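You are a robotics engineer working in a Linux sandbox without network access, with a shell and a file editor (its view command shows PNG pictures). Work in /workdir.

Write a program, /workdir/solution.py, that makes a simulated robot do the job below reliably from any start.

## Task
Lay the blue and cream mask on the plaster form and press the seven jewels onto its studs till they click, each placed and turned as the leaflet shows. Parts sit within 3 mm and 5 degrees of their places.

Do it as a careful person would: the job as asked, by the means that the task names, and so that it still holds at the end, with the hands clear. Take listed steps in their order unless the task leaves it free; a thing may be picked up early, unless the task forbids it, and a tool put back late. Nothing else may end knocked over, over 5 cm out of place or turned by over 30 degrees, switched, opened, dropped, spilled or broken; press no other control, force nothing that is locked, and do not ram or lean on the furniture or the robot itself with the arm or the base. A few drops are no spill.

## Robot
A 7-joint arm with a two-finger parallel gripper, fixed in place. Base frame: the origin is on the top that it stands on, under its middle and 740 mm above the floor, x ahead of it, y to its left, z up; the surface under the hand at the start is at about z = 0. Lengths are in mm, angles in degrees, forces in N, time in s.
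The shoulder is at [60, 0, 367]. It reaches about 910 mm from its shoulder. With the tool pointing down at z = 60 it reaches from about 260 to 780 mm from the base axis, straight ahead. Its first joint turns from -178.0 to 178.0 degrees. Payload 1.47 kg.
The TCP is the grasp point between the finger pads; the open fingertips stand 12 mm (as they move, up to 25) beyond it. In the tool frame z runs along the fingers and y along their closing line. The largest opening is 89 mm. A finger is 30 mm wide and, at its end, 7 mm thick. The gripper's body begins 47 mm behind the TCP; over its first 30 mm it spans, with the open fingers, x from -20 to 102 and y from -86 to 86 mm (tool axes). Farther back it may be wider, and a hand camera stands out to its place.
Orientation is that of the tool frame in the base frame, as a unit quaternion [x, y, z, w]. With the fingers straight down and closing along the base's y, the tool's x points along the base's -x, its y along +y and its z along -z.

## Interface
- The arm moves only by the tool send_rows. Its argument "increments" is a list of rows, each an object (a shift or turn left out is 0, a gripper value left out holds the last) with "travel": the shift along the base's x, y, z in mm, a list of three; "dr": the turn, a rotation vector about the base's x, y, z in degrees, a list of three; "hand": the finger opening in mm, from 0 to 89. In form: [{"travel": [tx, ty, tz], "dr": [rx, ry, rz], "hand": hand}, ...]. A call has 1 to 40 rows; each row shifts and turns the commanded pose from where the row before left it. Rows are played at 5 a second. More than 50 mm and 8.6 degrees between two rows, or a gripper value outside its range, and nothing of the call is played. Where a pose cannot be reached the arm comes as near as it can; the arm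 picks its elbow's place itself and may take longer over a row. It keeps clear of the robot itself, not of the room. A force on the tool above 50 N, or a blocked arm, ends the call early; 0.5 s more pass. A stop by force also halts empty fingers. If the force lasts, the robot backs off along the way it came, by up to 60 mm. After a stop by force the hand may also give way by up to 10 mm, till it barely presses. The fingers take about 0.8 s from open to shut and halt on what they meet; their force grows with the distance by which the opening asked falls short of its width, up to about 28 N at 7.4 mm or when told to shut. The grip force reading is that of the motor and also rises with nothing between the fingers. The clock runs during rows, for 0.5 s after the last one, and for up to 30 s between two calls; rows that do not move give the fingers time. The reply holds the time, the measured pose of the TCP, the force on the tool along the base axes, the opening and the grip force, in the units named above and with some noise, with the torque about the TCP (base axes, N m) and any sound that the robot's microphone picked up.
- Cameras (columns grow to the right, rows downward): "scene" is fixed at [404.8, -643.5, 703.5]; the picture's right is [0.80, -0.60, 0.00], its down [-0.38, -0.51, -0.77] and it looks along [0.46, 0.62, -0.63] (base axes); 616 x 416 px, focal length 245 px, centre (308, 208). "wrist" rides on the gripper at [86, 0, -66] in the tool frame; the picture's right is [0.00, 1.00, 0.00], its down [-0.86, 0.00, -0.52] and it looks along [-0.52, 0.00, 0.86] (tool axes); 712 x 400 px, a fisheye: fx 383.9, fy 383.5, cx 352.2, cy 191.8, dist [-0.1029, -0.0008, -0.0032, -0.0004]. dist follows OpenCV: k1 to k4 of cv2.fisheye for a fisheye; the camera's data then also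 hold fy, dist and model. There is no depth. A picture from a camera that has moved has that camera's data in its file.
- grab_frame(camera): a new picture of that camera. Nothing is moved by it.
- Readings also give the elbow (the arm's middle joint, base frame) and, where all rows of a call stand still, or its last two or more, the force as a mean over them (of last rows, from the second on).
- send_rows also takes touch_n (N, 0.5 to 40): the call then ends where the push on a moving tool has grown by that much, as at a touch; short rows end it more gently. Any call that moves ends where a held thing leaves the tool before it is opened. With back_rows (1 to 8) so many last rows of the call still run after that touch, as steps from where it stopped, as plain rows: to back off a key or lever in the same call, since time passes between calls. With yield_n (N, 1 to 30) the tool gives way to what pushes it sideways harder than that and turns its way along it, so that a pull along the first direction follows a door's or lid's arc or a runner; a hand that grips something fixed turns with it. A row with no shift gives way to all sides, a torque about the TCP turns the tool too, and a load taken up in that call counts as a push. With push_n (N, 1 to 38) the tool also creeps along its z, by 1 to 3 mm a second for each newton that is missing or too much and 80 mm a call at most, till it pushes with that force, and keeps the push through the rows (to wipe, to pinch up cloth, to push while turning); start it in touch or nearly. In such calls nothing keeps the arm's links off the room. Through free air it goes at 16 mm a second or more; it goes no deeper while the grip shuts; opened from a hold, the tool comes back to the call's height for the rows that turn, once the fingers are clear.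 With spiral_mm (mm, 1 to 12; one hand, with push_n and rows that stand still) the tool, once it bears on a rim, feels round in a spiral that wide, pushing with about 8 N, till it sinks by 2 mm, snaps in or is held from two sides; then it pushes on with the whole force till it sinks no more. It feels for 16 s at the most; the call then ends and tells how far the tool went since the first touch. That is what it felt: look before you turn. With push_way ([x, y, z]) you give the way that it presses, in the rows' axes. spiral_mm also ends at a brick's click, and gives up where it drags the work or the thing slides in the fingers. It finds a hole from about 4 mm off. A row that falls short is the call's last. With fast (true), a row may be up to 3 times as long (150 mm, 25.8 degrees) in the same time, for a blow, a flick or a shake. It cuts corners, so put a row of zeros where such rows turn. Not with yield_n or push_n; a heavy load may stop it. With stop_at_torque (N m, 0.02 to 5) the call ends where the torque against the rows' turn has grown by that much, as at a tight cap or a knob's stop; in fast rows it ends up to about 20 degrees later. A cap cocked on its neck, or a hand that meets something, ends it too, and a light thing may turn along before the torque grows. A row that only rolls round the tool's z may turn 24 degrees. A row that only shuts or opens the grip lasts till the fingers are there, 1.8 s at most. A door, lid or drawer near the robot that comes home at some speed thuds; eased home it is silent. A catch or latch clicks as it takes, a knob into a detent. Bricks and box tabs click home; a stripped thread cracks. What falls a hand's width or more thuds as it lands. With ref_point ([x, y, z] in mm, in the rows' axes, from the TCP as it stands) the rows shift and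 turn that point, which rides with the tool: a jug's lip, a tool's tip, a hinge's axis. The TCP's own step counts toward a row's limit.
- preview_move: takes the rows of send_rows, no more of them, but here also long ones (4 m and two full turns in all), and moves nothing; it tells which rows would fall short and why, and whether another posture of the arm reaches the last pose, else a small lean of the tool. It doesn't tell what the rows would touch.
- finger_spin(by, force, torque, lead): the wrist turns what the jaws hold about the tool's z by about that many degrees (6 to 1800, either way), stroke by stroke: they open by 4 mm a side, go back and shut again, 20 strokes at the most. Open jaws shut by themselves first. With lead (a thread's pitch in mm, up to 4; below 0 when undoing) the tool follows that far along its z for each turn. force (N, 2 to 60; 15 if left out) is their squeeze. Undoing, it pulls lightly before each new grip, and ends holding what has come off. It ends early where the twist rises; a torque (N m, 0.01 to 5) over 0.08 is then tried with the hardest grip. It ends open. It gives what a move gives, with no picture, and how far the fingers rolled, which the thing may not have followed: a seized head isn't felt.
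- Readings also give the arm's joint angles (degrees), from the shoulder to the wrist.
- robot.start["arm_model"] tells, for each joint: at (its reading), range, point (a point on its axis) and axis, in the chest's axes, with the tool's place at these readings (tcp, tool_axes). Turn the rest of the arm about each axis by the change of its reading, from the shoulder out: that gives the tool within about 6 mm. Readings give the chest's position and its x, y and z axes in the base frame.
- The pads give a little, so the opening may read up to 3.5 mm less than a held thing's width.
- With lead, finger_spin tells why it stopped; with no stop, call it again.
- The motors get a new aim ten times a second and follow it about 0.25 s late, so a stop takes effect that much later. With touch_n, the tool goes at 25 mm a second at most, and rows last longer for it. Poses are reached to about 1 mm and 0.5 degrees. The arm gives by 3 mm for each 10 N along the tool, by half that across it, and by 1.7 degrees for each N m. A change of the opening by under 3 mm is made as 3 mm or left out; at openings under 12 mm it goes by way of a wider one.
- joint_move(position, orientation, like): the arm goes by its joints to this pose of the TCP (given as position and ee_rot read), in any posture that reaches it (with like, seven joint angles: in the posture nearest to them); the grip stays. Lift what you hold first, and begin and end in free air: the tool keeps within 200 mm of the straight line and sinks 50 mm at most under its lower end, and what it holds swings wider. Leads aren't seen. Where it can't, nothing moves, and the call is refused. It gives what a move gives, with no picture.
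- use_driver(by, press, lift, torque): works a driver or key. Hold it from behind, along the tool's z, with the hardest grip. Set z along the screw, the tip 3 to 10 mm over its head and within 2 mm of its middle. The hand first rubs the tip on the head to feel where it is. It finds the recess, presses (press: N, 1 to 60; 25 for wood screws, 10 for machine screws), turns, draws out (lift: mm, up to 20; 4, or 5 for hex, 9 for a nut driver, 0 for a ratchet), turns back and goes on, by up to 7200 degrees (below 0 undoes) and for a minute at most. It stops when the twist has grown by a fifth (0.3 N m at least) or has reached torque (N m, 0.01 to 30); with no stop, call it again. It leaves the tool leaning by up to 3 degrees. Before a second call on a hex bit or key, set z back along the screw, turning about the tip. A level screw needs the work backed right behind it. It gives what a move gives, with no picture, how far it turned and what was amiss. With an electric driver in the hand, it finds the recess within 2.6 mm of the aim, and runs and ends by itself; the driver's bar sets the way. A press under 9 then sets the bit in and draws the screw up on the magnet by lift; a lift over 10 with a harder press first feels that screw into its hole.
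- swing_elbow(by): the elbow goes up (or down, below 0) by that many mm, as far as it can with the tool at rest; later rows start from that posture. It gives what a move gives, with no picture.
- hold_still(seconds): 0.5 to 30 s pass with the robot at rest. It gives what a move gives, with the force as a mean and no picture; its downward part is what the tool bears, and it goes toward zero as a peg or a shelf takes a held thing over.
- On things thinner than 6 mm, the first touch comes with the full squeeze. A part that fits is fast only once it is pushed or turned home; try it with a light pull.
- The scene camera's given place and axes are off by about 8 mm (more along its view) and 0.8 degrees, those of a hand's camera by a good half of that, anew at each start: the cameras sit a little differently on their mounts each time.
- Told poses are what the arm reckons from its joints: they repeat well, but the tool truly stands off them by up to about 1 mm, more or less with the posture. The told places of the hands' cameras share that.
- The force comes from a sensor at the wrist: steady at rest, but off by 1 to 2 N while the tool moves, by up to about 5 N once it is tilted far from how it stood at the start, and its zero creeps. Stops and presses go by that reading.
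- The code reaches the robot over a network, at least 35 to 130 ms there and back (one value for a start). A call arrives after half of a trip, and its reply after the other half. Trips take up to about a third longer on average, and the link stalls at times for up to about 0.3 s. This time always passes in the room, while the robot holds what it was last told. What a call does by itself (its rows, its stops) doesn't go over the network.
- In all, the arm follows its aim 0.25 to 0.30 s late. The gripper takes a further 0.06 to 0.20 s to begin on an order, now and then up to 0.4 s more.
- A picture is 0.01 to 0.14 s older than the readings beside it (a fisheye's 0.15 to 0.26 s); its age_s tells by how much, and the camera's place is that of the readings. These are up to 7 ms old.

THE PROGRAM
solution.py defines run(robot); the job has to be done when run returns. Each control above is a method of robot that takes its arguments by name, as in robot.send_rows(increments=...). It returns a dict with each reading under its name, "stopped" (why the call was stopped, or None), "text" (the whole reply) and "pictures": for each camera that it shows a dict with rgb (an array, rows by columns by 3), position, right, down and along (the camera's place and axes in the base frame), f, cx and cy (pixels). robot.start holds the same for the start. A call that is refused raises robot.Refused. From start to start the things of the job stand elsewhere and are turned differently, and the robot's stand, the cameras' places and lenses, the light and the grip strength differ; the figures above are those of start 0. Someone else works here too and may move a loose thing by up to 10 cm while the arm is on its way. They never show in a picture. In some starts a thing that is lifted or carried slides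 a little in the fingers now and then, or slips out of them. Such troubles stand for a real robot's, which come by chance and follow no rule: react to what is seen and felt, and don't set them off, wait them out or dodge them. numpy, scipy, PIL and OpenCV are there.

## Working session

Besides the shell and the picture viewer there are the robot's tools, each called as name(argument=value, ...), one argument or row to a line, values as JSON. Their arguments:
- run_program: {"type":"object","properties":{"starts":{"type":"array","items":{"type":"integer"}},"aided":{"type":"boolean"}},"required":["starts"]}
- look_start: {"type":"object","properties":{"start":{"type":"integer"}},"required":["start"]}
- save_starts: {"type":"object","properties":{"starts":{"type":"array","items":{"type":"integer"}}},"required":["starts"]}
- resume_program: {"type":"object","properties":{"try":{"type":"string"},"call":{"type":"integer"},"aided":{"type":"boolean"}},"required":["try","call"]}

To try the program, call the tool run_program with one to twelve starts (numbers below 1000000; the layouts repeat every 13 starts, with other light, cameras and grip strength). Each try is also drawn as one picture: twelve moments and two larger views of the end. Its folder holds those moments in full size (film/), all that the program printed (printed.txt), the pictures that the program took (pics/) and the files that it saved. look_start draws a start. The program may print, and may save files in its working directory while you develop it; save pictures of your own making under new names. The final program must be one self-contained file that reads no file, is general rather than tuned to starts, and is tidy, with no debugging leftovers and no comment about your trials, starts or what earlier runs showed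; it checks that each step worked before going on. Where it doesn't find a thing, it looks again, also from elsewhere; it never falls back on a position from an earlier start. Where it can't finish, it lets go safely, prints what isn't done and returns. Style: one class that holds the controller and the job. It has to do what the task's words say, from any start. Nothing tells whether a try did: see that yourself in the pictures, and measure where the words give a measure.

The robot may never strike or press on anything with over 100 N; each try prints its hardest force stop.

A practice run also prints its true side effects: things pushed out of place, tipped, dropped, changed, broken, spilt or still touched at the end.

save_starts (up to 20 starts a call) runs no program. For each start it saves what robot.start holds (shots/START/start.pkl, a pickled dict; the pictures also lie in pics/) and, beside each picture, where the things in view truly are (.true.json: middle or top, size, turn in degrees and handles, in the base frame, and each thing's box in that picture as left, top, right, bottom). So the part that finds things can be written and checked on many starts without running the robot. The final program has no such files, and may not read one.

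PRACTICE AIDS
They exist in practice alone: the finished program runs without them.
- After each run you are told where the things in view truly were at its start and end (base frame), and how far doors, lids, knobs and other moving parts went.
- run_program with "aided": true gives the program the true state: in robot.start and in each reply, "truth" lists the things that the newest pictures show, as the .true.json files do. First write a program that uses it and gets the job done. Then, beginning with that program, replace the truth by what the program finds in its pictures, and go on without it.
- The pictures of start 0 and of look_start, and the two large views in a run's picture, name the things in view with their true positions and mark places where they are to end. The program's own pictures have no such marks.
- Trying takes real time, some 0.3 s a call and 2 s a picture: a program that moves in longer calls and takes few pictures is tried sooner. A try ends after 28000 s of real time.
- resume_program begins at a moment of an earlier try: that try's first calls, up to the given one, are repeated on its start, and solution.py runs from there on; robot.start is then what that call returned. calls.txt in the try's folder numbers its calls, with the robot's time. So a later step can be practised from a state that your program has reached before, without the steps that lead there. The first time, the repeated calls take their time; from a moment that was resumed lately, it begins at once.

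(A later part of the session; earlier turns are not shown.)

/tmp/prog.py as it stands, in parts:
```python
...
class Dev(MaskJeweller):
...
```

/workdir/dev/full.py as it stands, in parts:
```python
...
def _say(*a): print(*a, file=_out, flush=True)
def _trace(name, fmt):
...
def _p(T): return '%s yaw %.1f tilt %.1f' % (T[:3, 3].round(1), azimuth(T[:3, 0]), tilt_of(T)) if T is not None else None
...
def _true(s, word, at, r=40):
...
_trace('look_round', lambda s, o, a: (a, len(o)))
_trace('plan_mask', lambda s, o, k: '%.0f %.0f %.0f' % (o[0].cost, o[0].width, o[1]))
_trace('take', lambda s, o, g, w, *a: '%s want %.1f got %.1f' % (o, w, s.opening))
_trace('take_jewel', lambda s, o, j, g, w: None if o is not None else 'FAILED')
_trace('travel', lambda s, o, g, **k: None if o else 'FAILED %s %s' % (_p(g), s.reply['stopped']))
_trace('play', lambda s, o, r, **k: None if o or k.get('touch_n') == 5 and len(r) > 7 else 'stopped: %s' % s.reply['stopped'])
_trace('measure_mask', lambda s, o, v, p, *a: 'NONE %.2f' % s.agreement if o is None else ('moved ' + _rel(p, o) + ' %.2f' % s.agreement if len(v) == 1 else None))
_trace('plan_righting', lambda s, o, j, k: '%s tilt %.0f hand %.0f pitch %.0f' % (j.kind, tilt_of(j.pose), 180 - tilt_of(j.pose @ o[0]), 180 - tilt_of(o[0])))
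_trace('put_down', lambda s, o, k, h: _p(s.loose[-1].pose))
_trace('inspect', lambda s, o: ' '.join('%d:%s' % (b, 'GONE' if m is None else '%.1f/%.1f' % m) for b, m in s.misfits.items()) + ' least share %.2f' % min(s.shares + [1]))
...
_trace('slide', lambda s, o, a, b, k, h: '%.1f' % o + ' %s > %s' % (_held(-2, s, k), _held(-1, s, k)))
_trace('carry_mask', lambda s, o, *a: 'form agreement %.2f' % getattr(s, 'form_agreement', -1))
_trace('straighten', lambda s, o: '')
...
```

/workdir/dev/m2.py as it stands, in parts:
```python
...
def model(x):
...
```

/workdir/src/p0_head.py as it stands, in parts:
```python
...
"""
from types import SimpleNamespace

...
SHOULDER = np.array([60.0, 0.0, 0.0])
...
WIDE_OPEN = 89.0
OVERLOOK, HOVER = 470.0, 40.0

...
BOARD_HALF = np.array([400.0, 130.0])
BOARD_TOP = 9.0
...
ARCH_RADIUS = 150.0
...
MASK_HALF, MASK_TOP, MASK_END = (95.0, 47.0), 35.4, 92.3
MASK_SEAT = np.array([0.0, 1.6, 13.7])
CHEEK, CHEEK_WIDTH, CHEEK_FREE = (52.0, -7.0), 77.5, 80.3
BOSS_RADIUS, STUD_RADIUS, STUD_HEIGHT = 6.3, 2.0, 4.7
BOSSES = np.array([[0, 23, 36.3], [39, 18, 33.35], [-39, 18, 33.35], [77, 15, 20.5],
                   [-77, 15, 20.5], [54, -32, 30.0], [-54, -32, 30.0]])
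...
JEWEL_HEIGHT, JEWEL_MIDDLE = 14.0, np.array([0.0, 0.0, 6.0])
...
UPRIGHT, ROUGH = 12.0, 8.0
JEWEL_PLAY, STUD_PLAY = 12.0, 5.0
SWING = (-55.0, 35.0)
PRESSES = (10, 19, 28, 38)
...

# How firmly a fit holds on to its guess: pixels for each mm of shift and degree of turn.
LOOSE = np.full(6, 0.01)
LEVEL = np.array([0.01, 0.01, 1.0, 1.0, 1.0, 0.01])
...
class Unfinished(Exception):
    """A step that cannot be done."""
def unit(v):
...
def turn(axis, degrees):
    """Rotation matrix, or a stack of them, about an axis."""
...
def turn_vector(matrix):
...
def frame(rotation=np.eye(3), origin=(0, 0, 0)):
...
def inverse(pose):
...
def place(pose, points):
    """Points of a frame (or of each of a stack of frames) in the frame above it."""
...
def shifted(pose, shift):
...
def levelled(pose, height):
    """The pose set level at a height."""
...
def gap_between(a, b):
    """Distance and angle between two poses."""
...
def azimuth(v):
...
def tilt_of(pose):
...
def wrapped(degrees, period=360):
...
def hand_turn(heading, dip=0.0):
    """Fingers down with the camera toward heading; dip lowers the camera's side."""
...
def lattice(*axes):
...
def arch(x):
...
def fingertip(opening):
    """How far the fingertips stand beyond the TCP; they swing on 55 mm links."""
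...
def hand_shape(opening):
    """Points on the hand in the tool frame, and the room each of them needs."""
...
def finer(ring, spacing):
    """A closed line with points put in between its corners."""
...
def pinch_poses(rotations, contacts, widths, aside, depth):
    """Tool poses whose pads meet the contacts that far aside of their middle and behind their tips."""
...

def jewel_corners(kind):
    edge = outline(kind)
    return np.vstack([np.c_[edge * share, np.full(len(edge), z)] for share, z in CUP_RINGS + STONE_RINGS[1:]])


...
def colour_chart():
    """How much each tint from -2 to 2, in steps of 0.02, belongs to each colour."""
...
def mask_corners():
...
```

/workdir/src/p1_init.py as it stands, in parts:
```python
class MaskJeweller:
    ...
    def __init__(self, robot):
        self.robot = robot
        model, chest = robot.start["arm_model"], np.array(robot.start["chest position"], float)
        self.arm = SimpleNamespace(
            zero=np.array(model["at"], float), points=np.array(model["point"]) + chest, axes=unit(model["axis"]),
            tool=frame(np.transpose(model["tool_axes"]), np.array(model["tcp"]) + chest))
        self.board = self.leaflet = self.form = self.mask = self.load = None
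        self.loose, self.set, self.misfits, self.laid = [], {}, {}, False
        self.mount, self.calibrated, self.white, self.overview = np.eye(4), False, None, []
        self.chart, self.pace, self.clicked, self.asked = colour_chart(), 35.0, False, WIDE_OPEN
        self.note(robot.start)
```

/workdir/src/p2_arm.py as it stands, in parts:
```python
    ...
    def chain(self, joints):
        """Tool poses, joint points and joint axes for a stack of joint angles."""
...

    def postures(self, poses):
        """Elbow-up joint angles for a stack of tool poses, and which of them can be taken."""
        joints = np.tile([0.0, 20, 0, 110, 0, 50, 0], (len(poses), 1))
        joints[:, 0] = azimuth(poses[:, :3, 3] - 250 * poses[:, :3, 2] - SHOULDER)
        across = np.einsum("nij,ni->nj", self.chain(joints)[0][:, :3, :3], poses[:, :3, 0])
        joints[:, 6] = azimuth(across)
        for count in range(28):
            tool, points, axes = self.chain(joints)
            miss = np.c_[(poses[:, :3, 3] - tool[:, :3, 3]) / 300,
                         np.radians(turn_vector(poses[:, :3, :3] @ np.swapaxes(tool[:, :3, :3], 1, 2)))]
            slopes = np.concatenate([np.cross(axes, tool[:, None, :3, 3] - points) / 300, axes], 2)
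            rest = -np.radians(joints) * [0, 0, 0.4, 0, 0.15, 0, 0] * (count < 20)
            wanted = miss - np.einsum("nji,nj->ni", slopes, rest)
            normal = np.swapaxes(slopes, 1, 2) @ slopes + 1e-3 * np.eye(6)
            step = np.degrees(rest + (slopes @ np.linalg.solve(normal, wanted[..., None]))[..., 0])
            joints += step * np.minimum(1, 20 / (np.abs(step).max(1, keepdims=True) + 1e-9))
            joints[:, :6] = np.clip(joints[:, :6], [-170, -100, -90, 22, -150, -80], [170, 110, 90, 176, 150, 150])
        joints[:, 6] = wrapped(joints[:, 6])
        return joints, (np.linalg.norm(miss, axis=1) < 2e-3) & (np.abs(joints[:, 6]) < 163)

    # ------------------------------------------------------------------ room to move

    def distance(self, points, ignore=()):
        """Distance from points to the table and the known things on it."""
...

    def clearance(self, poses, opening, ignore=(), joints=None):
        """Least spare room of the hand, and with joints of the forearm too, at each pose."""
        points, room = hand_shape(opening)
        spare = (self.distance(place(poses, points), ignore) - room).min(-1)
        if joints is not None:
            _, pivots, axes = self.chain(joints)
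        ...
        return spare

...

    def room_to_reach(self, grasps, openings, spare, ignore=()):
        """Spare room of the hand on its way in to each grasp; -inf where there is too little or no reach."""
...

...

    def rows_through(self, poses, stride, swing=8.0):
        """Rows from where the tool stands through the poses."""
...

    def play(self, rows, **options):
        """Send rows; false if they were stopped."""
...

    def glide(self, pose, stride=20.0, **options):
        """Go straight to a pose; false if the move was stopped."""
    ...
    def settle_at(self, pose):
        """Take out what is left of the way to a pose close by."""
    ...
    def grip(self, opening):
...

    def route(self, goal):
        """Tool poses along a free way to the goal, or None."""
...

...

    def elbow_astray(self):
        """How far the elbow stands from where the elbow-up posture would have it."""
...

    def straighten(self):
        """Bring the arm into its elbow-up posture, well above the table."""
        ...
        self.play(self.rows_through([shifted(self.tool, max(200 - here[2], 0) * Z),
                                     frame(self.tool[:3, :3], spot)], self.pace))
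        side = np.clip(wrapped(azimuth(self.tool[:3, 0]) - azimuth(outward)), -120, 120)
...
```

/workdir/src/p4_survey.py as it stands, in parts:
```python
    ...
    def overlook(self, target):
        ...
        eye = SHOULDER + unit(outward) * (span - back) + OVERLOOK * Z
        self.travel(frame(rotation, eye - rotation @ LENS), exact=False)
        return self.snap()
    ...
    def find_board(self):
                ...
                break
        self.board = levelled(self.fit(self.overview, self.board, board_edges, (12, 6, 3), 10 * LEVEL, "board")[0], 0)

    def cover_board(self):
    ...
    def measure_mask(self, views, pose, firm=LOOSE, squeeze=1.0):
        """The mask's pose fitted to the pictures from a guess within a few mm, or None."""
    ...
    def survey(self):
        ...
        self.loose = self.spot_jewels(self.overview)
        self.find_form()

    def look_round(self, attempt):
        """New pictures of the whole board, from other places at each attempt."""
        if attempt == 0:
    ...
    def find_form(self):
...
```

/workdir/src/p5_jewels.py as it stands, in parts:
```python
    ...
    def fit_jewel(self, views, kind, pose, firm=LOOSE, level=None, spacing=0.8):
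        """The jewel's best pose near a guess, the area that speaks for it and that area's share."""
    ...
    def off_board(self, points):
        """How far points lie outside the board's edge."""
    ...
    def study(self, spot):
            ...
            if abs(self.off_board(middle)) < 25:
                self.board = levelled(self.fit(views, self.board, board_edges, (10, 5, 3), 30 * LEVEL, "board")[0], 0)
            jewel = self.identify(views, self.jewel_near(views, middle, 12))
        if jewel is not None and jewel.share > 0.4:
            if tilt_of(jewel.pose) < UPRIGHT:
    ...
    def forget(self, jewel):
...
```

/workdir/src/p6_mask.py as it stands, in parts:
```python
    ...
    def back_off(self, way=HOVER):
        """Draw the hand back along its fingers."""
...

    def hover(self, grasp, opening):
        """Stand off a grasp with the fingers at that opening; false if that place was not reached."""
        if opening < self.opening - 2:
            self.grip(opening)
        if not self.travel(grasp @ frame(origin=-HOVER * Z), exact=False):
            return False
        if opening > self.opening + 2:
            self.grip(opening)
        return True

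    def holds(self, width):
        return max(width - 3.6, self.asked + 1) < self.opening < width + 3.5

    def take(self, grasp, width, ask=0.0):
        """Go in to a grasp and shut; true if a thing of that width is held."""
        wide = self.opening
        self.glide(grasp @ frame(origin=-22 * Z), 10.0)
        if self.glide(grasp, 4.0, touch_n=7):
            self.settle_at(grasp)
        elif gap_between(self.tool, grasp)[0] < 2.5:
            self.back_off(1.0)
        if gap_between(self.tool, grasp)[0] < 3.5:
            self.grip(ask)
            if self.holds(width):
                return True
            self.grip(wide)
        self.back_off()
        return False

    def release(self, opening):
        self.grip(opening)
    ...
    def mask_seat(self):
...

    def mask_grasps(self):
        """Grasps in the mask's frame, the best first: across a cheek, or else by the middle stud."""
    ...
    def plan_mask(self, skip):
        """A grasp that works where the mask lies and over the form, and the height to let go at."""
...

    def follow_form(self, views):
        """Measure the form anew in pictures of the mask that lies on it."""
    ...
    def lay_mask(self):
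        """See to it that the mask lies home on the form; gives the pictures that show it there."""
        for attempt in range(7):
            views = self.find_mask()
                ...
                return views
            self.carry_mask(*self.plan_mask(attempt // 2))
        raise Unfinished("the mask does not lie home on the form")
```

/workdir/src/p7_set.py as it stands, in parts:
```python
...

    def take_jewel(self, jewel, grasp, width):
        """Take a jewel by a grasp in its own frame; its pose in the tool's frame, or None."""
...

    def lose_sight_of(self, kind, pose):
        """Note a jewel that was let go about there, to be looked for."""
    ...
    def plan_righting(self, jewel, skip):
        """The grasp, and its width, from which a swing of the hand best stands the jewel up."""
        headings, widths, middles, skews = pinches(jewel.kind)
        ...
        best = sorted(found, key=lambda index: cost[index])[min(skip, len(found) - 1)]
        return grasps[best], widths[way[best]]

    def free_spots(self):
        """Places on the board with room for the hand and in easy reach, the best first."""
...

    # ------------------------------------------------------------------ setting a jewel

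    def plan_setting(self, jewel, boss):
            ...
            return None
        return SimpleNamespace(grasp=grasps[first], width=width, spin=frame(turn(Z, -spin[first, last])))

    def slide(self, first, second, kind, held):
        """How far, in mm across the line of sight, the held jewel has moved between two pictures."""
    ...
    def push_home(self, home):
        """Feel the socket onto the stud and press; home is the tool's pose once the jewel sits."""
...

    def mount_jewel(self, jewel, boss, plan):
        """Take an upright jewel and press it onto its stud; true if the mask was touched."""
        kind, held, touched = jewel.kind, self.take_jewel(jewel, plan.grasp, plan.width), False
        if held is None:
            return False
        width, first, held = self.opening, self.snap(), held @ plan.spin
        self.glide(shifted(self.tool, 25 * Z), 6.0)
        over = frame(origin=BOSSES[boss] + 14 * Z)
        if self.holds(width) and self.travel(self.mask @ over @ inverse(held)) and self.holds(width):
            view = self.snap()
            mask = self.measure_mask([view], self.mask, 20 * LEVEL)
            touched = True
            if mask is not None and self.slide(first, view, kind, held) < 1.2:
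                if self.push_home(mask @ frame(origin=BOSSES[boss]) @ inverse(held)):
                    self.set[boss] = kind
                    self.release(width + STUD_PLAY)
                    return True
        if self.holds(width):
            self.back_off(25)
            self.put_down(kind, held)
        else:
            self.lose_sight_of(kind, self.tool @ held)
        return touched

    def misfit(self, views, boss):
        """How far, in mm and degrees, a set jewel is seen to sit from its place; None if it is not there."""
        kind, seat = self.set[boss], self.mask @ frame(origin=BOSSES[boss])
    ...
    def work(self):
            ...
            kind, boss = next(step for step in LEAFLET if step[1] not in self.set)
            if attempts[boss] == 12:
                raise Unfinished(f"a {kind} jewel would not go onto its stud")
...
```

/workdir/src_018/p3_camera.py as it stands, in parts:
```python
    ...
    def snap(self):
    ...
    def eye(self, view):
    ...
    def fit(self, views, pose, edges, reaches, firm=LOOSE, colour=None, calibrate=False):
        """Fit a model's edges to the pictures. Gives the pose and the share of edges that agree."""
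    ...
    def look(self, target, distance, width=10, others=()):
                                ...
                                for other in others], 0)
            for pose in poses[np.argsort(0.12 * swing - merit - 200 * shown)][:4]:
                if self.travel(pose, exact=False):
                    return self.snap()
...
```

```bash
cd /workdir && dev/py - <<'EOF'
from dev.sub import *
# ---------------- arm
sub('p2_arm.py','''    def postures(self, poses):''','''    def correction(self, joints, poses, rest):
        """The least joint steps toward the poses, beside the steps in rest; and how far off the tool is."""
        tool, points, axes = self.chain(joints)
        miss = np.c_[(poses[:, :3, 3] - tool[:, :3, 3]) / 300,
                     np.radians(turn_vector(poses[:, :3, :3] @ np.swapaxes(tool[:, :3, :3], 1, 2)))]
        slopes = np.concatenate([np.cross(axes, tool[:, None, :3, 3] - points) / 300, axes], 2)
        wanted = miss - np.einsum("nji,nj->ni", slopes, np.radians(rest))
        normal = np.swapaxes(slopes, 1, 2) @ slopes + 1e-3 * np.eye(6)
        step = rest + np.degrees(slopes @ np.linalg.solve(normal, wanted[..., None]))[..., 0]
        return step * np.minimum(1, 20 / (np.abs(step).max(1, keepdims=True) + 1e-9)), np.linalg.norm(miss, axis=1)

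    def sweep(self, poses):
        """The joint angles that the arm, moving as little as it can, goes through along tool poses."""
        track = [self.joints[None]]
        for pose in poses:
            joints = track[-1]
            for _ in range(3):
                joints = joints + self.correction(joints, pose[None], 0 * joints)[0]
            track.append(joints)
        return np.vstack(track)

    def postures(self, poses):''')
cut('p2_arm.py','''            tool, points, axes = self.chain(joints)
            miss = np.c_[(poses[:, :3, 3] - tool[:, :3, 3]) / 300,
                         np''','    # ------------------------------------------------------------------ room','''            step, miss = self.correction(joints, poses, -joints * [0, 0, 0.4, 0, 0.15, 0, 0] * (count < 20))
            joints += step
            joints[:, :6] = np.clip(joints[:, :6], [-170, -100, -90, 22, -150, -80], [170, 110, 90, 176, 150, 150])
        joints[:, 6] = wrapped(joints[:, 6])
        return joints, (miss < 2e-3) & (np.abs(joints[:, 6]) < 163)

''')
cut('p2_arm.py','    def clearance(self','    def room_to_reach','''    def clearance(self, poses, opening, ignore=()):
        """Least spare room of the hand at each pose."""
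        points, room = hand_shape(opening)
        return (self.distance(place(poses, points), ignore) - room).min(-1)

    def arm_clearance(self, joints):
        """Least spare room of the forearm and the wrist in each posture."""
        _, pivots, axes = self.chain(joints)
        forearm = pivots[:, None, 5] - axes[:, None, 4] * np.array([0, 70, 140, 210, 280])[:, None]
        return self.distance(np.hstack([forearm, forearm[:, :3] + 55 * axes[:, None, 5]])).min(-1) - 58

    def workable(self, poses, opening, spare, ignore=()):
        """Which of the poses the arm can take with that much spare room."""
        joints, fine = self.postures(poses)
        return fine & (self.clearance(poses, opening, ignore) >= spare) & (self.arm_clearance(joints) >= 15)

''')
cut('p2_arm.py','    def rows_through(self','    def play(self','''    def steps_through(self, poses, stride, swing=8.0):
        """Shifts and turns, none longer than a stride and a swing, from where the tool stands through the poses."""
        steps, last = [], self.tool
        for pose in poses:
            step = np.r_[pose[:3, 3] - last[:3, 3], turn_vector(pose[:3, :3] @ last[:3, :3].T)]
            count = int(np.ceil(max(np.linalg.norm(step[:3]) / stride, np.linalg.norm(step[3:]) / swing, 1e-9)))
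            steps += [step / count] * count
            last = pose
        return steps

    def rows_through(self, poses, stride, swing=8.0):
        return [{"travel": step[:3].tolist(), "dr": step[3:].tolist()} for step in self.steps_through(poses, stride, swing)]

''')
cut('p2_arm.py','    def route(self','    def elbow_astray','''    def route(self, goal, onward):
        """Tool poses along a way to the goal that is free for the hand, its load and the arm, or None."""
        ends = np.array([self.tool, goal])
        for height in (0, 110, 160, 220, 290, 350):
            raised = shifted(ends, np.maximum(height - ends[:, 2, 3], 0)[:, None] * Z)
            outward = (raised[:, :3, 3] - SHOULDER) * [1, 1, 0]
            span = np.linalg.norm(outward, axis=1, keepdims=True)
            if height > 200:
                raised = shifted(raised, unit(outward) * (np.clip(span, 300, 520) - span))
            (first, last), fine = self.postures(raised)
            if not fine[1]:
                continue
            if not fine[0]:
                first = self.joints
            probe = self.chain(np.linspace(first, last, 21))[0]
            steps = np.array([gap_between(a, b) for a, b in zip(probe, probe[1:])]).max(0) * 20
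            path = self.chain(np.linspace(first, last, 2 + int(max(steps[0] / PACE, steps[1] / 7.8))))[0]
            ramps = [shifted(end, np.linspace(0, 1, 9)[:, None] * (top - end)[:3, 3]) for end, top in zip(ends, raised)]
            at_ends, way = self.room_with_load(ends), [raised[0], *path[1:-1], raised[1], goal]
            if (all(self.room_with_load(ramp).min() >= min(here - 0.5, 4) for ramp, here in zip(ramps, at_ends))
                    and self.room_with_load(path).min() >= min(at_ends.min() - 0.5 if height == 0 else 12, 12)
                    and self.arm_follows(way + [shifted(goal, onward)])):
                return way
        return None

    def room_with_load(self, poses):
        spare = self.clearance(poses, self.opening)
        if self.load is not None:
            spare = np.minimum(spare, self.distance(place(poses, self.load)).min(-1))
        return spare

    def arm_follows(self, way):
        """Whether the arm, from its present posture, stays within its ranges and clear of things."""
        joints = self.sweep(list(accumulate(self.steps_through(way, PACE + 2, 8.4), nudged, initial=self.tool)))
        room = self.arm_clearance(joints)
        return (room.min() >= min(room[0] - 1, 8) and gap_between(self.chain(joints[-1:])[0][0], way[-1])[0] < 2
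                and np.all((joints > self.arm.ranges[:, 0] + 1) & (joints < self.arm.ranges[:, 1] - 1)))

    def travel(self, goal, onward=0 * Z):
        """Go by a free way to a pose from which that shift can follow; false if it was not reached."""
        for again in (False, True):
            if again or self.elbow_astray() > 130:
                self.straighten()
            way = self.route(goal, onward)
            if way is not None:
                if not self.play(self.rows_through(way, PACE + 2, 8.4)):
                    return False
                off, askew = gap_between(self.tool, goal)
                if off < 4 and askew < 2:
                    return True
        return False

''')
sub('p2_arm.py','frame(self.tool[:3, :3], spot)], self.pace))','frame(self.tool[:3, :3], spot)], PACE))')
sub('p0_head.py','OVERLOOK, HOVER = 470.0, 40.0','OVERLOOK, HOVER, PACE = 470.0, 40.0, 35.0')
sub('p0_head.py','from types import','from itertools import accumulate\nfrom types import')
sub('p1_init.py','self.chart, self.pace, self.clicked, self.asked = colour_chart(), 35.0, False','self.chart, self.clicked, self.asked = colour_chart(), False')
sub('p1_init.py','''            tool=frame(''','''            ranges=np.array(model["range"]), tool=frame(''')
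sub('p3_camera.py','if self.travel(pose, exact=False):','if self.travel(pose):')
sub('p3_camera.py','''            for pose in poses[np.argsort(0.12 * swing - merit - 200 * shown)][:4]:''','''            flatness = np.maximum(145 - tilt_of(poses), 0)
            for pose in poses[np.argsort(0.12 * swing + 0.8 * flatness - merit - 200 * shown)][:4]:''')
sub('p4_survey.py',', exact=False','')
# board refit with the calibrated camera
sub('p4_survey.py','''        self.find_form()

    def look_round''','''        self.find_form()
        self.measure_board(self.overview, (6, 3, 2))

    def look_round''')
sub('p4_survey.py','''        self.board = levelled(self.fit(self.overview, self.board, board_edges, (12, 6, 3), 10 * LEVEL, "board")[0], 0)
''','''        self.measure_board(self.overview, (12, 6, 3))

    def measure_board(self, views, reaches):
        self.board = levelled(self.fit(views, self.board, board_edges, reaches, 30 * LEVEL, "board")[0], 0)
''')
sub('p5_jewels.py','''self.board = levelled(self.fit(views, self.board, board_edges, (10, 5, 3), 30 * LEVEL, "board")[0], 0)''','self.measure_board(views + self.overview, (10, 5, 3))')
sub('p5_jewels.py','jewel.share > 0.4','jewel.share > 0.27')
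# ---------------- taking, mask
cut('p6_mask.py','    def hover(self','    def release(self','''    def hover(self, grasp, opening):
        """Stand off a grasp with the fingers at that opening; false if that place was not reached."""
        if opening < self.opening - 2:
            self.grip(opening)
        if not self.travel(grasp @ frame(origin=-HOVER * Z), HOVER * grasp[:3, 2]):
            return False
        if opening > self.opening + 2:
            self.grip(opening)
        return True

    def holds(self, hold):
        return hold.least < self.opening < hold.most

    def take(self, grasp, hold):
        """Go in to a grasp and shut; true if a thing of the right width is held."""
        self.glide(grasp @ frame(origin=-22 * Z), 10.0)
        if self.glide(grasp, 4.0, touch_n=7):
            self.settle_at(grasp)
        elif gap_between(self.tool, grasp)[0] < 2.5:
            self.back_off(1.0)
        if gap_between(self.tool, grasp)[0] < 3.5:
            self.grip(hold.shut)
            self.closed = self.opening
            if self.holds(hold):
                return True
            self.grip(hold.wide)
        self.back_off()
        return False

''')
cut('p6_mask.py','    def mask_grasps(self','    def follow_form(self','''    def take_mask(self, grasp, hold):
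        """Take the mask by a grasp in its own frame; its pose in the tool's frame, or None."""
        if not self.hover(self.mask @ grasp, hold.wide):
            return None
        seen = self.measure_mask([self.snap()], self.mask, 20 * LEVEL)
        if seen is None or gap_between(seen, self.mask)[0] > 6 or not self.take(seen @ grasp, hold):
            return None
        return inverse(self.tool) @ seen

    def mask_within_reach(self, grasps, hold, spare=2.0):
        return self.room_to_reach(grasps, (hold.wide, hold.width), spare, ["mask"]) > 0

    def letting_go_heights(self, grasps, hold):
        """For each grasp, the least height over the mask's seat where the hand has room; 0 if none."""
        heights = np.arange(1.0, 15.0)
        ends = (self.mask_seat() @ frame(origin=heights[:, None] * Z))[:, None] @ grasps
        free = self.mask_within_reach(ends.reshape(-1, 4, 4), hold, 1.5).reshape(len(heights), -1)
        return heights[free.argmax(0)] * free.any(0)

    def tow_mask(self, cheeks, skip):
        """Slide the mask by its middle stud to where a cheek can be gripped; false if there is no way."""
        studs = stud_grasps()[self.mask_within_reach(self.mask @ stud_grasps(), STUD_HOLD)]
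        body = place(self.mask, lattice(np.linspace(-1, 1, 13) * MASK_HALF[0], np.linspace(-1, 1, 7) * MASK_HALF[1], (4, 14)))
        least = min(self.distance(body, ["mask"]).min() - 0.5, 3)
        for span, bearing in lattice(np.arange(30, 181, 15), np.arange(0, 360, 20)) if len(studs) else ():
            shifts = np.linspace(0, span, 7)[:, None] * (turn(Z, bearing) @ X)
            if (self.distance(body + shifts[:, None], ["mask"]).min() < least
                    or not self.mask_within_reach(shifted(self.mask @ cheeks, shifts[-1]), CHEEK_HOLD, 5.0).any()):
                continue
            free = [stud for stud in studs if self.mask_within_reach(shifted(self.mask @ stud, shifts), STUD_HOLD).all()]
            if free:
                free.sort(key=lambda stud: -abs((self.mask @ stud)[:3, 1] @ shifts[-1]))
                held = self.take_mask(free[skip % len(free)], STUD_HOLD)
                if held is not None:
                    self.glide(shifted(self.tool, shifts[-1] + 10 * unit(shifts[-1])), 4.0, touch_n=8)
                    self.mask = self.tool @ held
                    self.release(STUD_HOLD.wide)
                return True
        return False

    def carry_mask(self, grasp, hold, height):
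        """Take the mask and let it go that high over its seat; put it back if the form has gone."""
        held, form_is_there = self.take_mask(grasp, hold), True
        if held is None:
            return
        lay, self.mask, self.load = self.tool, None, place(held, mask_corners())
        self.glide(shifted(self.tool, 25 * Z), 6.0)
        over = self.mask_seat() @ frame(origin=26 * Z)
        arrived = self.holds(hold) and self.travel(over @ inverse(held), -25 * Z) and self.holds(hold)
        if arrived:
            view, squeeze = self.snap(), min(self.opening / CHEEK_FREE, 1) if hold is CHEEK_HOLD else 1
            seen = self.measure_mask([view], self.tool @ held, np.full(6, 0.5), squeeze)
            held = held if seen is None else inverse(self.tool) @ seen
            self.form_agreement = self.fit([view], self.form, form_edges, (8, 4, 2), 20 * LEVEL)[1]
            form_is_there = self.form_agreement > 0.25
        if arrived and form_is_there:
            self.glide(over @ inverse(held), 5.0)
            self.settle_at(over @ inverse(held))
            self.glide(self.mask_seat() @ frame(origin=height * Z) @ inverse(held), 3.0, touch_n=5)
        elif self.holds(hold) and self.travel(shifted(lay, 25 * Z)):
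            self.glide(lay, 4.0, touch_n=5)
        self.mask = self.tool @ held
        self.release(hold.wide)
        if gap_between(self.mask, self.mask_seat())[0] < 20:
            self.mask = self.mask_seat()
        if not form_is_there:
            self.find_form()

    def move_mask(self, skip):
        """Bring the mask to the form by a cheek; failing that, tow it clear or carry it by a stud."""
        for grasps, hold in ((cheek_grasps(), CHEEK_HOLD), (stud_grasps(), STUD_HOLD))[:1 if self.set else 2]:
            heights = self.letting_go_heights(grasps, hold)
            usable = np.flatnonzero((heights > 0) & self.mask_within_reach(self.mask @ grasps, hold))
            if len(usable):
                choice = usable[skip % len(usable)]
                self.carry_mask(grasps[choice], hold, heights[choice])
                return
            if hold is CHEEK_HOLD and heights.any() and not self.set and self.tow_mask(grasps[heights > 0], skip):
                return
        raise Unfinished("the mask cannot be reached")

''')
sub('p6_mask.py','self.carry_mask(*self.plan_mask(attempt // 2))','self.move_mask(attempt // 2)')
sub('p6_mask.py','for attempt in range(7):','for attempt in range(10):')
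sub('p0_head.py','CHEEK, CHEEK_WIDTH, CHEEK_FREE = (52.0, -7.0), 77.5, 80.3\n','CHEEK, CHEEK_FREE = (52.0, -7.0), 80.3\n')
sub('p0_head.py','''# How firmly a fit''','''# How a thing is held: the opening before, its width, the opening asked, the readings that mean it is held.
Hold = namedtuple("Hold", "wide width shut least most")
CHEEK_HOLD, STUD_HOLD = Hold(WIDE_OPEN, 77.5, 73.5, 74.5, 81.0), Hold(16.0, 4.0, 0.0, 2.5, 14.0)

# How firmly a fit''')
sub('p0_head.py','from itertools','from collections import namedtuple\nfrom itertools')
sub('p0_head.py','''def jewel_corners(kind):''','''def cheek_grasps():
    """Grasps across the mask's cheeks in its own frame, the squarest first."""
    pitch, side, heading = lattice((0, -10, 10, -20, 20, -30, 30), (-1, 1), (0, 180)).T
    dip = np.degrees(np.arcsin(CHEEK[0] / ARCH_RADIUS)) * side * np.cos(np.radians(heading)) + pitch
    contacts = np.c_[side * CHEEK[0], 0 * side + CHEEK[1], 0 * side + MASK_TOP + arch(CHEEK[0])]
    return pinch_poses(hand_turn(heading, dip), contacts, 0 * side + CHEEK_HOLD.width, 0 * side, 7.0)


def stud_grasps():
    """Grasps of the mask's middle stud in its own frame."""
    return frame(hand_turn(np.arange(0, 360, 30)), BOSSES[0] + (1.0 + fingertip(STUD_HOLD.width)) * Z)


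def jewel_hold(width):
    return Hold(width + JEWEL_PLAY, width, 0.0, width - 1.6, width + 2.5)


def jewel_corners(kind):''')
sub('p0_head.py','SWING = (-55.0, 35.0)','SWING, RIGHTS_ITSELF, OVER_EDGE = (-60.0, 38.0), 36.0, np.array([0.0, 0.0, 9.5])')
# ---------------- jewels
cut('p7_set.py','    def take_jewel(self','    def lose_sight_of','''    def take_jewel(self, jewel, grasp, hold):
        """Take a jewel by a grasp in its own frame; its pose in the tool's frame, or None."""
        if self.hover(jewel.pose @ grasp, hold.wide):
            firm = np.r_[0.01, 0.01, 10, np.full(3, 10 if tilt_of(jewel.pose) < UPRIGHT else 0.2)]
            seen = self.fit_jewel([self.snap()], jewel.kind, jewel.pose, firm)
            self.seen = seen.share, gap_between(seen.pose, jewel.pose)
            if seen.share > 0.12 and gap_between(seen.pose, jewel.pose)[0] < 4 and self.take(seen.pose @ grasp, hold):
                self.forget(jewel)
                held = inverse(self.tool) @ seen.pose
                held[1, 3] = inverse(grasp)[1, 3]
                self.load = place(held, jewel_corners(jewel.kind)[::3])
                return held
        jewel.doubt = ROUGH
        return None

''')
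sub('p7_set.py','return grasps[best], widths[way[best]]','return grasps[best], jewel_hold(widths[way[best]])')
sub('p7_set.py','"""The grasp, and its width, from which','"""The grasp, and its hold, from which')
cut('p7_set.py','    def free_spots(self','    # ------------------------------------------------------------------ setting','''    def roomiest(self, spots):
        """Those of the spots with most room for the hand and in easiest reach, the best first."""
        ring = spots[:, None, None] + np.arange(10, 91, 10)[:, None, None] * (turn(Z, np.arange(0, 360, 15)) @ X) + 8 * Z
        blocked = (self.distance(ring) < 4) | (self.distance(ring + 70 * Z) < 4)
        room = 10 * np.cumprod(~blocked.any(-1), 1).sum(1)
        span = np.linalg.norm((spots - SHOULDER)[:, :2], axis=1)
        merit = room - 0.3 * np.maximum(np.abs(span - 480) - 80, 0) - 0.04 * np.linalg.norm(spots - self.tool[:3, 3], axis=1)
        return np.argsort(-merit)[:np.sum(room >= 30)]

    def poses_over_board(self, held, dips):
        """Tool poses, with their costs, that hold a jewel over free places of the board."""
        spots = place(self.board, lattice(np.arange(-360, 361, 20), np.arange(-90, 91, 20), (BOARD_TOP,)))
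        spots = spots[self.roomiest(spots)[:60:3]]
        rank, side, dip = lattice(np.arange(len(spots)), np.arange(-150, 151, 30), dips).T
        spots = spots[rank.astype(int)]
        poses = frame(hand_turn(azimuth(spots - SHOULDER) + side, dip))
        return shifted(poses, spots - place(poses @ held, JEWEL_MIDDLE)), rank + np.abs(side) / 30 + np.abs(dip - dips[0])

    def poses_over_edge(self, held, dips):
        """Tool poses, with their costs, from which a jewel on its side tips off the board's edge, socket first."""
        rim = finer(BOARD_HALF * [[1, 1], [-1, 1], [-1, -1], [1, -1]], 25)
        rim = rim[np.max(BOARD_HALF - np.abs(rim), 1) > 20]
        inward = np.c_[-np.trunc(rim / BOARD_HALF * 1.0001), 0 * rim[:, 0]] @ self.board[:3, :3].T
        spots = place(self.board, np.c_[rim, np.full(len(rim), BOARD_TOP)])
        order = self.roomiest(spots)
        rank, dip = lattice(np.arange(len(order)), dips).T
        choice = order[rank.astype(int)]
        poses = frame(hand_turn(azimuth(inward[choice]) - azimuth(hand_turn(0, dip) @ held[:3, 2]), dip))
        return shifted(poses, spots[choice] - place(poses @ held, OVER_EDGE)), rank / 3 + np.abs(dip - dips[0])

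    def plan_letting_go(self, kind, held, hold):
        """Tool poses, the best first, just above where the held jewel can be let go to end upright."""
        upright = np.degrees(np.arctan2(-held[0, 2], -held[2, 2]))
        dips = np.clip(upright, *SWING) - np.sign(upright) * np.array([0, 5, 11, 20, 35])
        poses, costs = self.poses_over_board(held, dips)
        if abs(upright - dips[0]) > RIGHTS_ITSELF:
            poses, costs = map(np.concatenate, zip(self.poses_over_edge(held, dips), (poses, costs + 60)))
        plans, lifts = [], np.arange(-2, 40, 0.7)[:, None] * Z
        for pose in poses[np.argsort(costs)][self.postures(shifted(poses[np.argsort(costs)], 15 * Z))[1]]:
            stack = shifted(pose, lifts)
            free = (self.distance(place(stack @ held, jewel_corners(kind))).min(1) > 0.5) & (self.clearance(stack, hold.width) > 1.5)
            if free.any() and self.room_to_reach(stack[free][:1], (hold.wide, hold.width), 1.0)[0] > 0:
                plans.append(stack[free][0])
            if len(plans) == 3:
                break
        return plans

    def put_down(self, kind, held, hold):
        """Let the held jewel go at a free place, as upright as the hand can hold it."""
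        for pose in self.plan_letting_go(kind, held, hold):
            if self.holds(hold) and self.travel(shifted(pose, 25 * Z), -25 * Z) and self.holds(hold):
                if self.glide(pose, 4.0, touch_n=6):
                    self.settle_at(pose)
                break
        else:
            if self.holds(hold):
                raise Unfinished(f"there is no room to put a {kind} jewel down")
        self.lose_sight_of(kind, self.tool @ held)
        self.before_release()
        self.release(hold.wide)

    def before_release(self):
        pass

    def stand_up(self, jewel, skip):
        """Take a jewel that is tipped or hard to reach and put it down in the open."""
        grasp, hold = self.plan_righting(jewel, skip)
        held = self.take_jewel(jewel, grasp, hold)
        if held is not None:
            self.glide(shifted(self.tool, 25 * Z), 6.0)
            self.put_down(jewel.kind, held, hold)

''')
sub('p7_set.py','return SimpleNamespace(grasp=grasps[first], width=width,','return SimpleNamespace(grasp=grasps[first], hold=jewel_hold(width),')
cut('p7_set.py','    def mount_jewel(self','    def misfit(self','''    def mount_jewel(self, jewel, boss, plan):
        """Take an upright jewel and press it onto its stud; true if it got as far as the mask."""
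        kind, hold, held = jewel.kind, plan.hold, self.take_jewel(jewel, plan.grasp, plan.hold)
        if held is None:
            return False
        first, held = self.snap(), held @ plan.spin
        self.glide(shifted(self.tool, 25 * Z), 6.0)
        over = self.mask @ frame(origin=BOSSES[boss] + 14 * Z) @ inverse(held)
        arrived = self.holds(hold) and self.travel(over, -20 * Z) and self.holds(hold)
        if arrived:
            self.settle_at(over)
            view = self.snap()
            mask = self.measure_mask([view], self.mask, 20 * LEVEL)
            if mask is not None and self.slide(first, view, kind, held) < 1.2:
                if self.push_home(mask @ frame(origin=BOSSES[boss]) @ inverse(held)):
                    self.set[boss] = kind
                    self.release(hold.width + STUD_PLAY)
                    return True
        if self.holds(hold):
            self.back_off(25)
            self.put_down(kind, held, hold)
        else:
            self.lose_sight_of(kind, self.tool @ held)
        return arrived

''')
sub('p7_set.py','attempts[boss] == 12','attempts[boss] == 15')
# ---------------- tracing
sub('dev/full.py',"_trace('plan_mask', lambda s, o, k: '%.0f %.0f %.0f' % (o[0].cost, o[0].width, o[1]))\n","_trace('tow_mask', lambda s, o, *a: '%s %s' % (o, _p(s.mask)))\n")
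sub('dev/full.py',"lambda s, o, g, w, *a: '%s want %.1f got %.1f' % (o, w, s.opening))","lambda s, o, g, w: '%s want %.1f got %.1f' % (o, w.width, getattr(s, 'closed', -1)))")
sub('dev/full.py',"None if o is not None else 'FAILED')","None if o is not None else 'FAILED %s' % (getattr(s, 'seen', None),))")
sub('dev/full.py',"lambda s, o, g, **k: None if o else","lambda s, o, g, *a: None if o else")
sub('dev/full.py',"_trace('put_down', lambda s, o, k, h: _p(s.loose[-1].pose))","""_trace('plan_letting_go', lambda s, o, k, h, w: '%d plans' % len(o) + ''.join(' jewel %s hand %.0f off board %.1f' % (_p(p @ h), 180 - tilt_of(p), s.off_board((p @ h)[:3, 3])) for p in o[:1]))
def _before(s):
    if s.things: s.snap(); _say('   before release', _true(s, 'jewel', s.tool[:3, 3], 50))
Dev.before_release = _before""")
sub('dev/full.py',"'form agreement %.2f' % getattr(s, 'form_agreement', -1))","'width %.0f height %.0f form agreement %.2f' % (a[1].width, a[2], getattr(s, 'form_agreement', -1)))")
sub('dev/full.py',"'%s tilt %.0f hand %.0f pitch %.0f' % (j.kind, tilt_of(j.pose), 180 - tilt_of(j.pose @ o[0]), 180 - tilt_of(o[0])))","'%s tilt %.0f hand %.0f pitch %.0f' % (j.kind, tilt_of(j.pose), 180 - tilt_of(j.pose @ o[0]), np.degrees(np.arctan2(-o[0][2, 0], -o[0][2, 2]))))")
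EOF
cat dev/p1.py; grep -n "exact\|self.pace" src/*.py
```

```text
from dev.off import *
import time
J=pickle.load(open('dev/cache/jewels.pkl','rb'))
for run in (sys.argv[1:] or RUNS):
    s,V=data(run)
    s.loose=[SimpleNamespace(kind=k,pose=p if tilt_of(p)>12 else levelled(p,l),level=l,doubt=1.,n=n) for r,n,k,p,l in J if r==run]
    t0=time.time()
    try:
        g,h=s.plan_mask(0); print(run,'mask',g.cost,g.width,h,'form tilt %.1f'%tilt_of(s.form),'%.1fs'%(time.time()-t0))
    except Unfinished as e: print(run,e)
    s.mask=s.mask_seat()
    for kind,boss in LEAFLET:
        js=[j for j in s.loose if j.kind==kind]
        if not js: continue
        j=js[0]; t0=time.time()
        if abs(s.off_board(j.pose[:3,3]))<25: s.board=levelled(s.fit([v for v in V if v.name==j.n],s.board,board_edges,(10,5,3),30*LEVEL,'board')[0],0)
        p=s.plan_setting(j,boss) if tilt_of(j.pose)<12 else None
        if p is None:
            try:
                g,w=s.plan_righting(j,0); T=j.pose@g; held=inverse(g)
                print('   ',kind,'RIGHT tilt %.0f'%tilt_of(j.pose),'hand tilt %.0f'%(180-tilt_of(T)),'roll %.0f'%np.degrees(np.arcsin(T[2,1])),'upright at %.0f'%np.degrees(np.arctan2(held[0,2],-held[2,2])),'w %.1f'%w,place(held,[0,0,4]),'%.1fs'%(time.time()-t0))
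            except Unfinished as e: print('   ',e,j.pose[:3,3],place(inverse(s.form),j.pose[:3,3]),place(inverse(s.leaflet.pose),j.pose[:3,3]),sorted(round(np.linalg.norm((o.pose-j.pose)[:2,3])) for o in s.loose)[1:2])
            s.forget(j); s.tool=j.pose; j.pose=frame(origin=s.free_spots()[0]); s.loose.append(j); p=s.plan_setting(j,boss)
        if p is None: print('   ',kind,boss,'NO PLAN'); continue
        G=inverse(p.spin)@p.grasp; T=s.mask@frame(origin=BOSSES[boss])@G
        if 0: print('   ',kind,boss,'head %.0f'%azimuth(G[:3,0]),inverse(G)[:3,3]-[0,0,fingertip(p.width)],'room %.1f'%s.clearance(T[None],p.width+STUD_PLAY)[0],'%.1fs'%(time.time()-t0),end=';')
        s.forget(j); j.pose=s.mask@frame(origin=BOSSES[boss]); j.doubt=.5; s.set.append(j)
```

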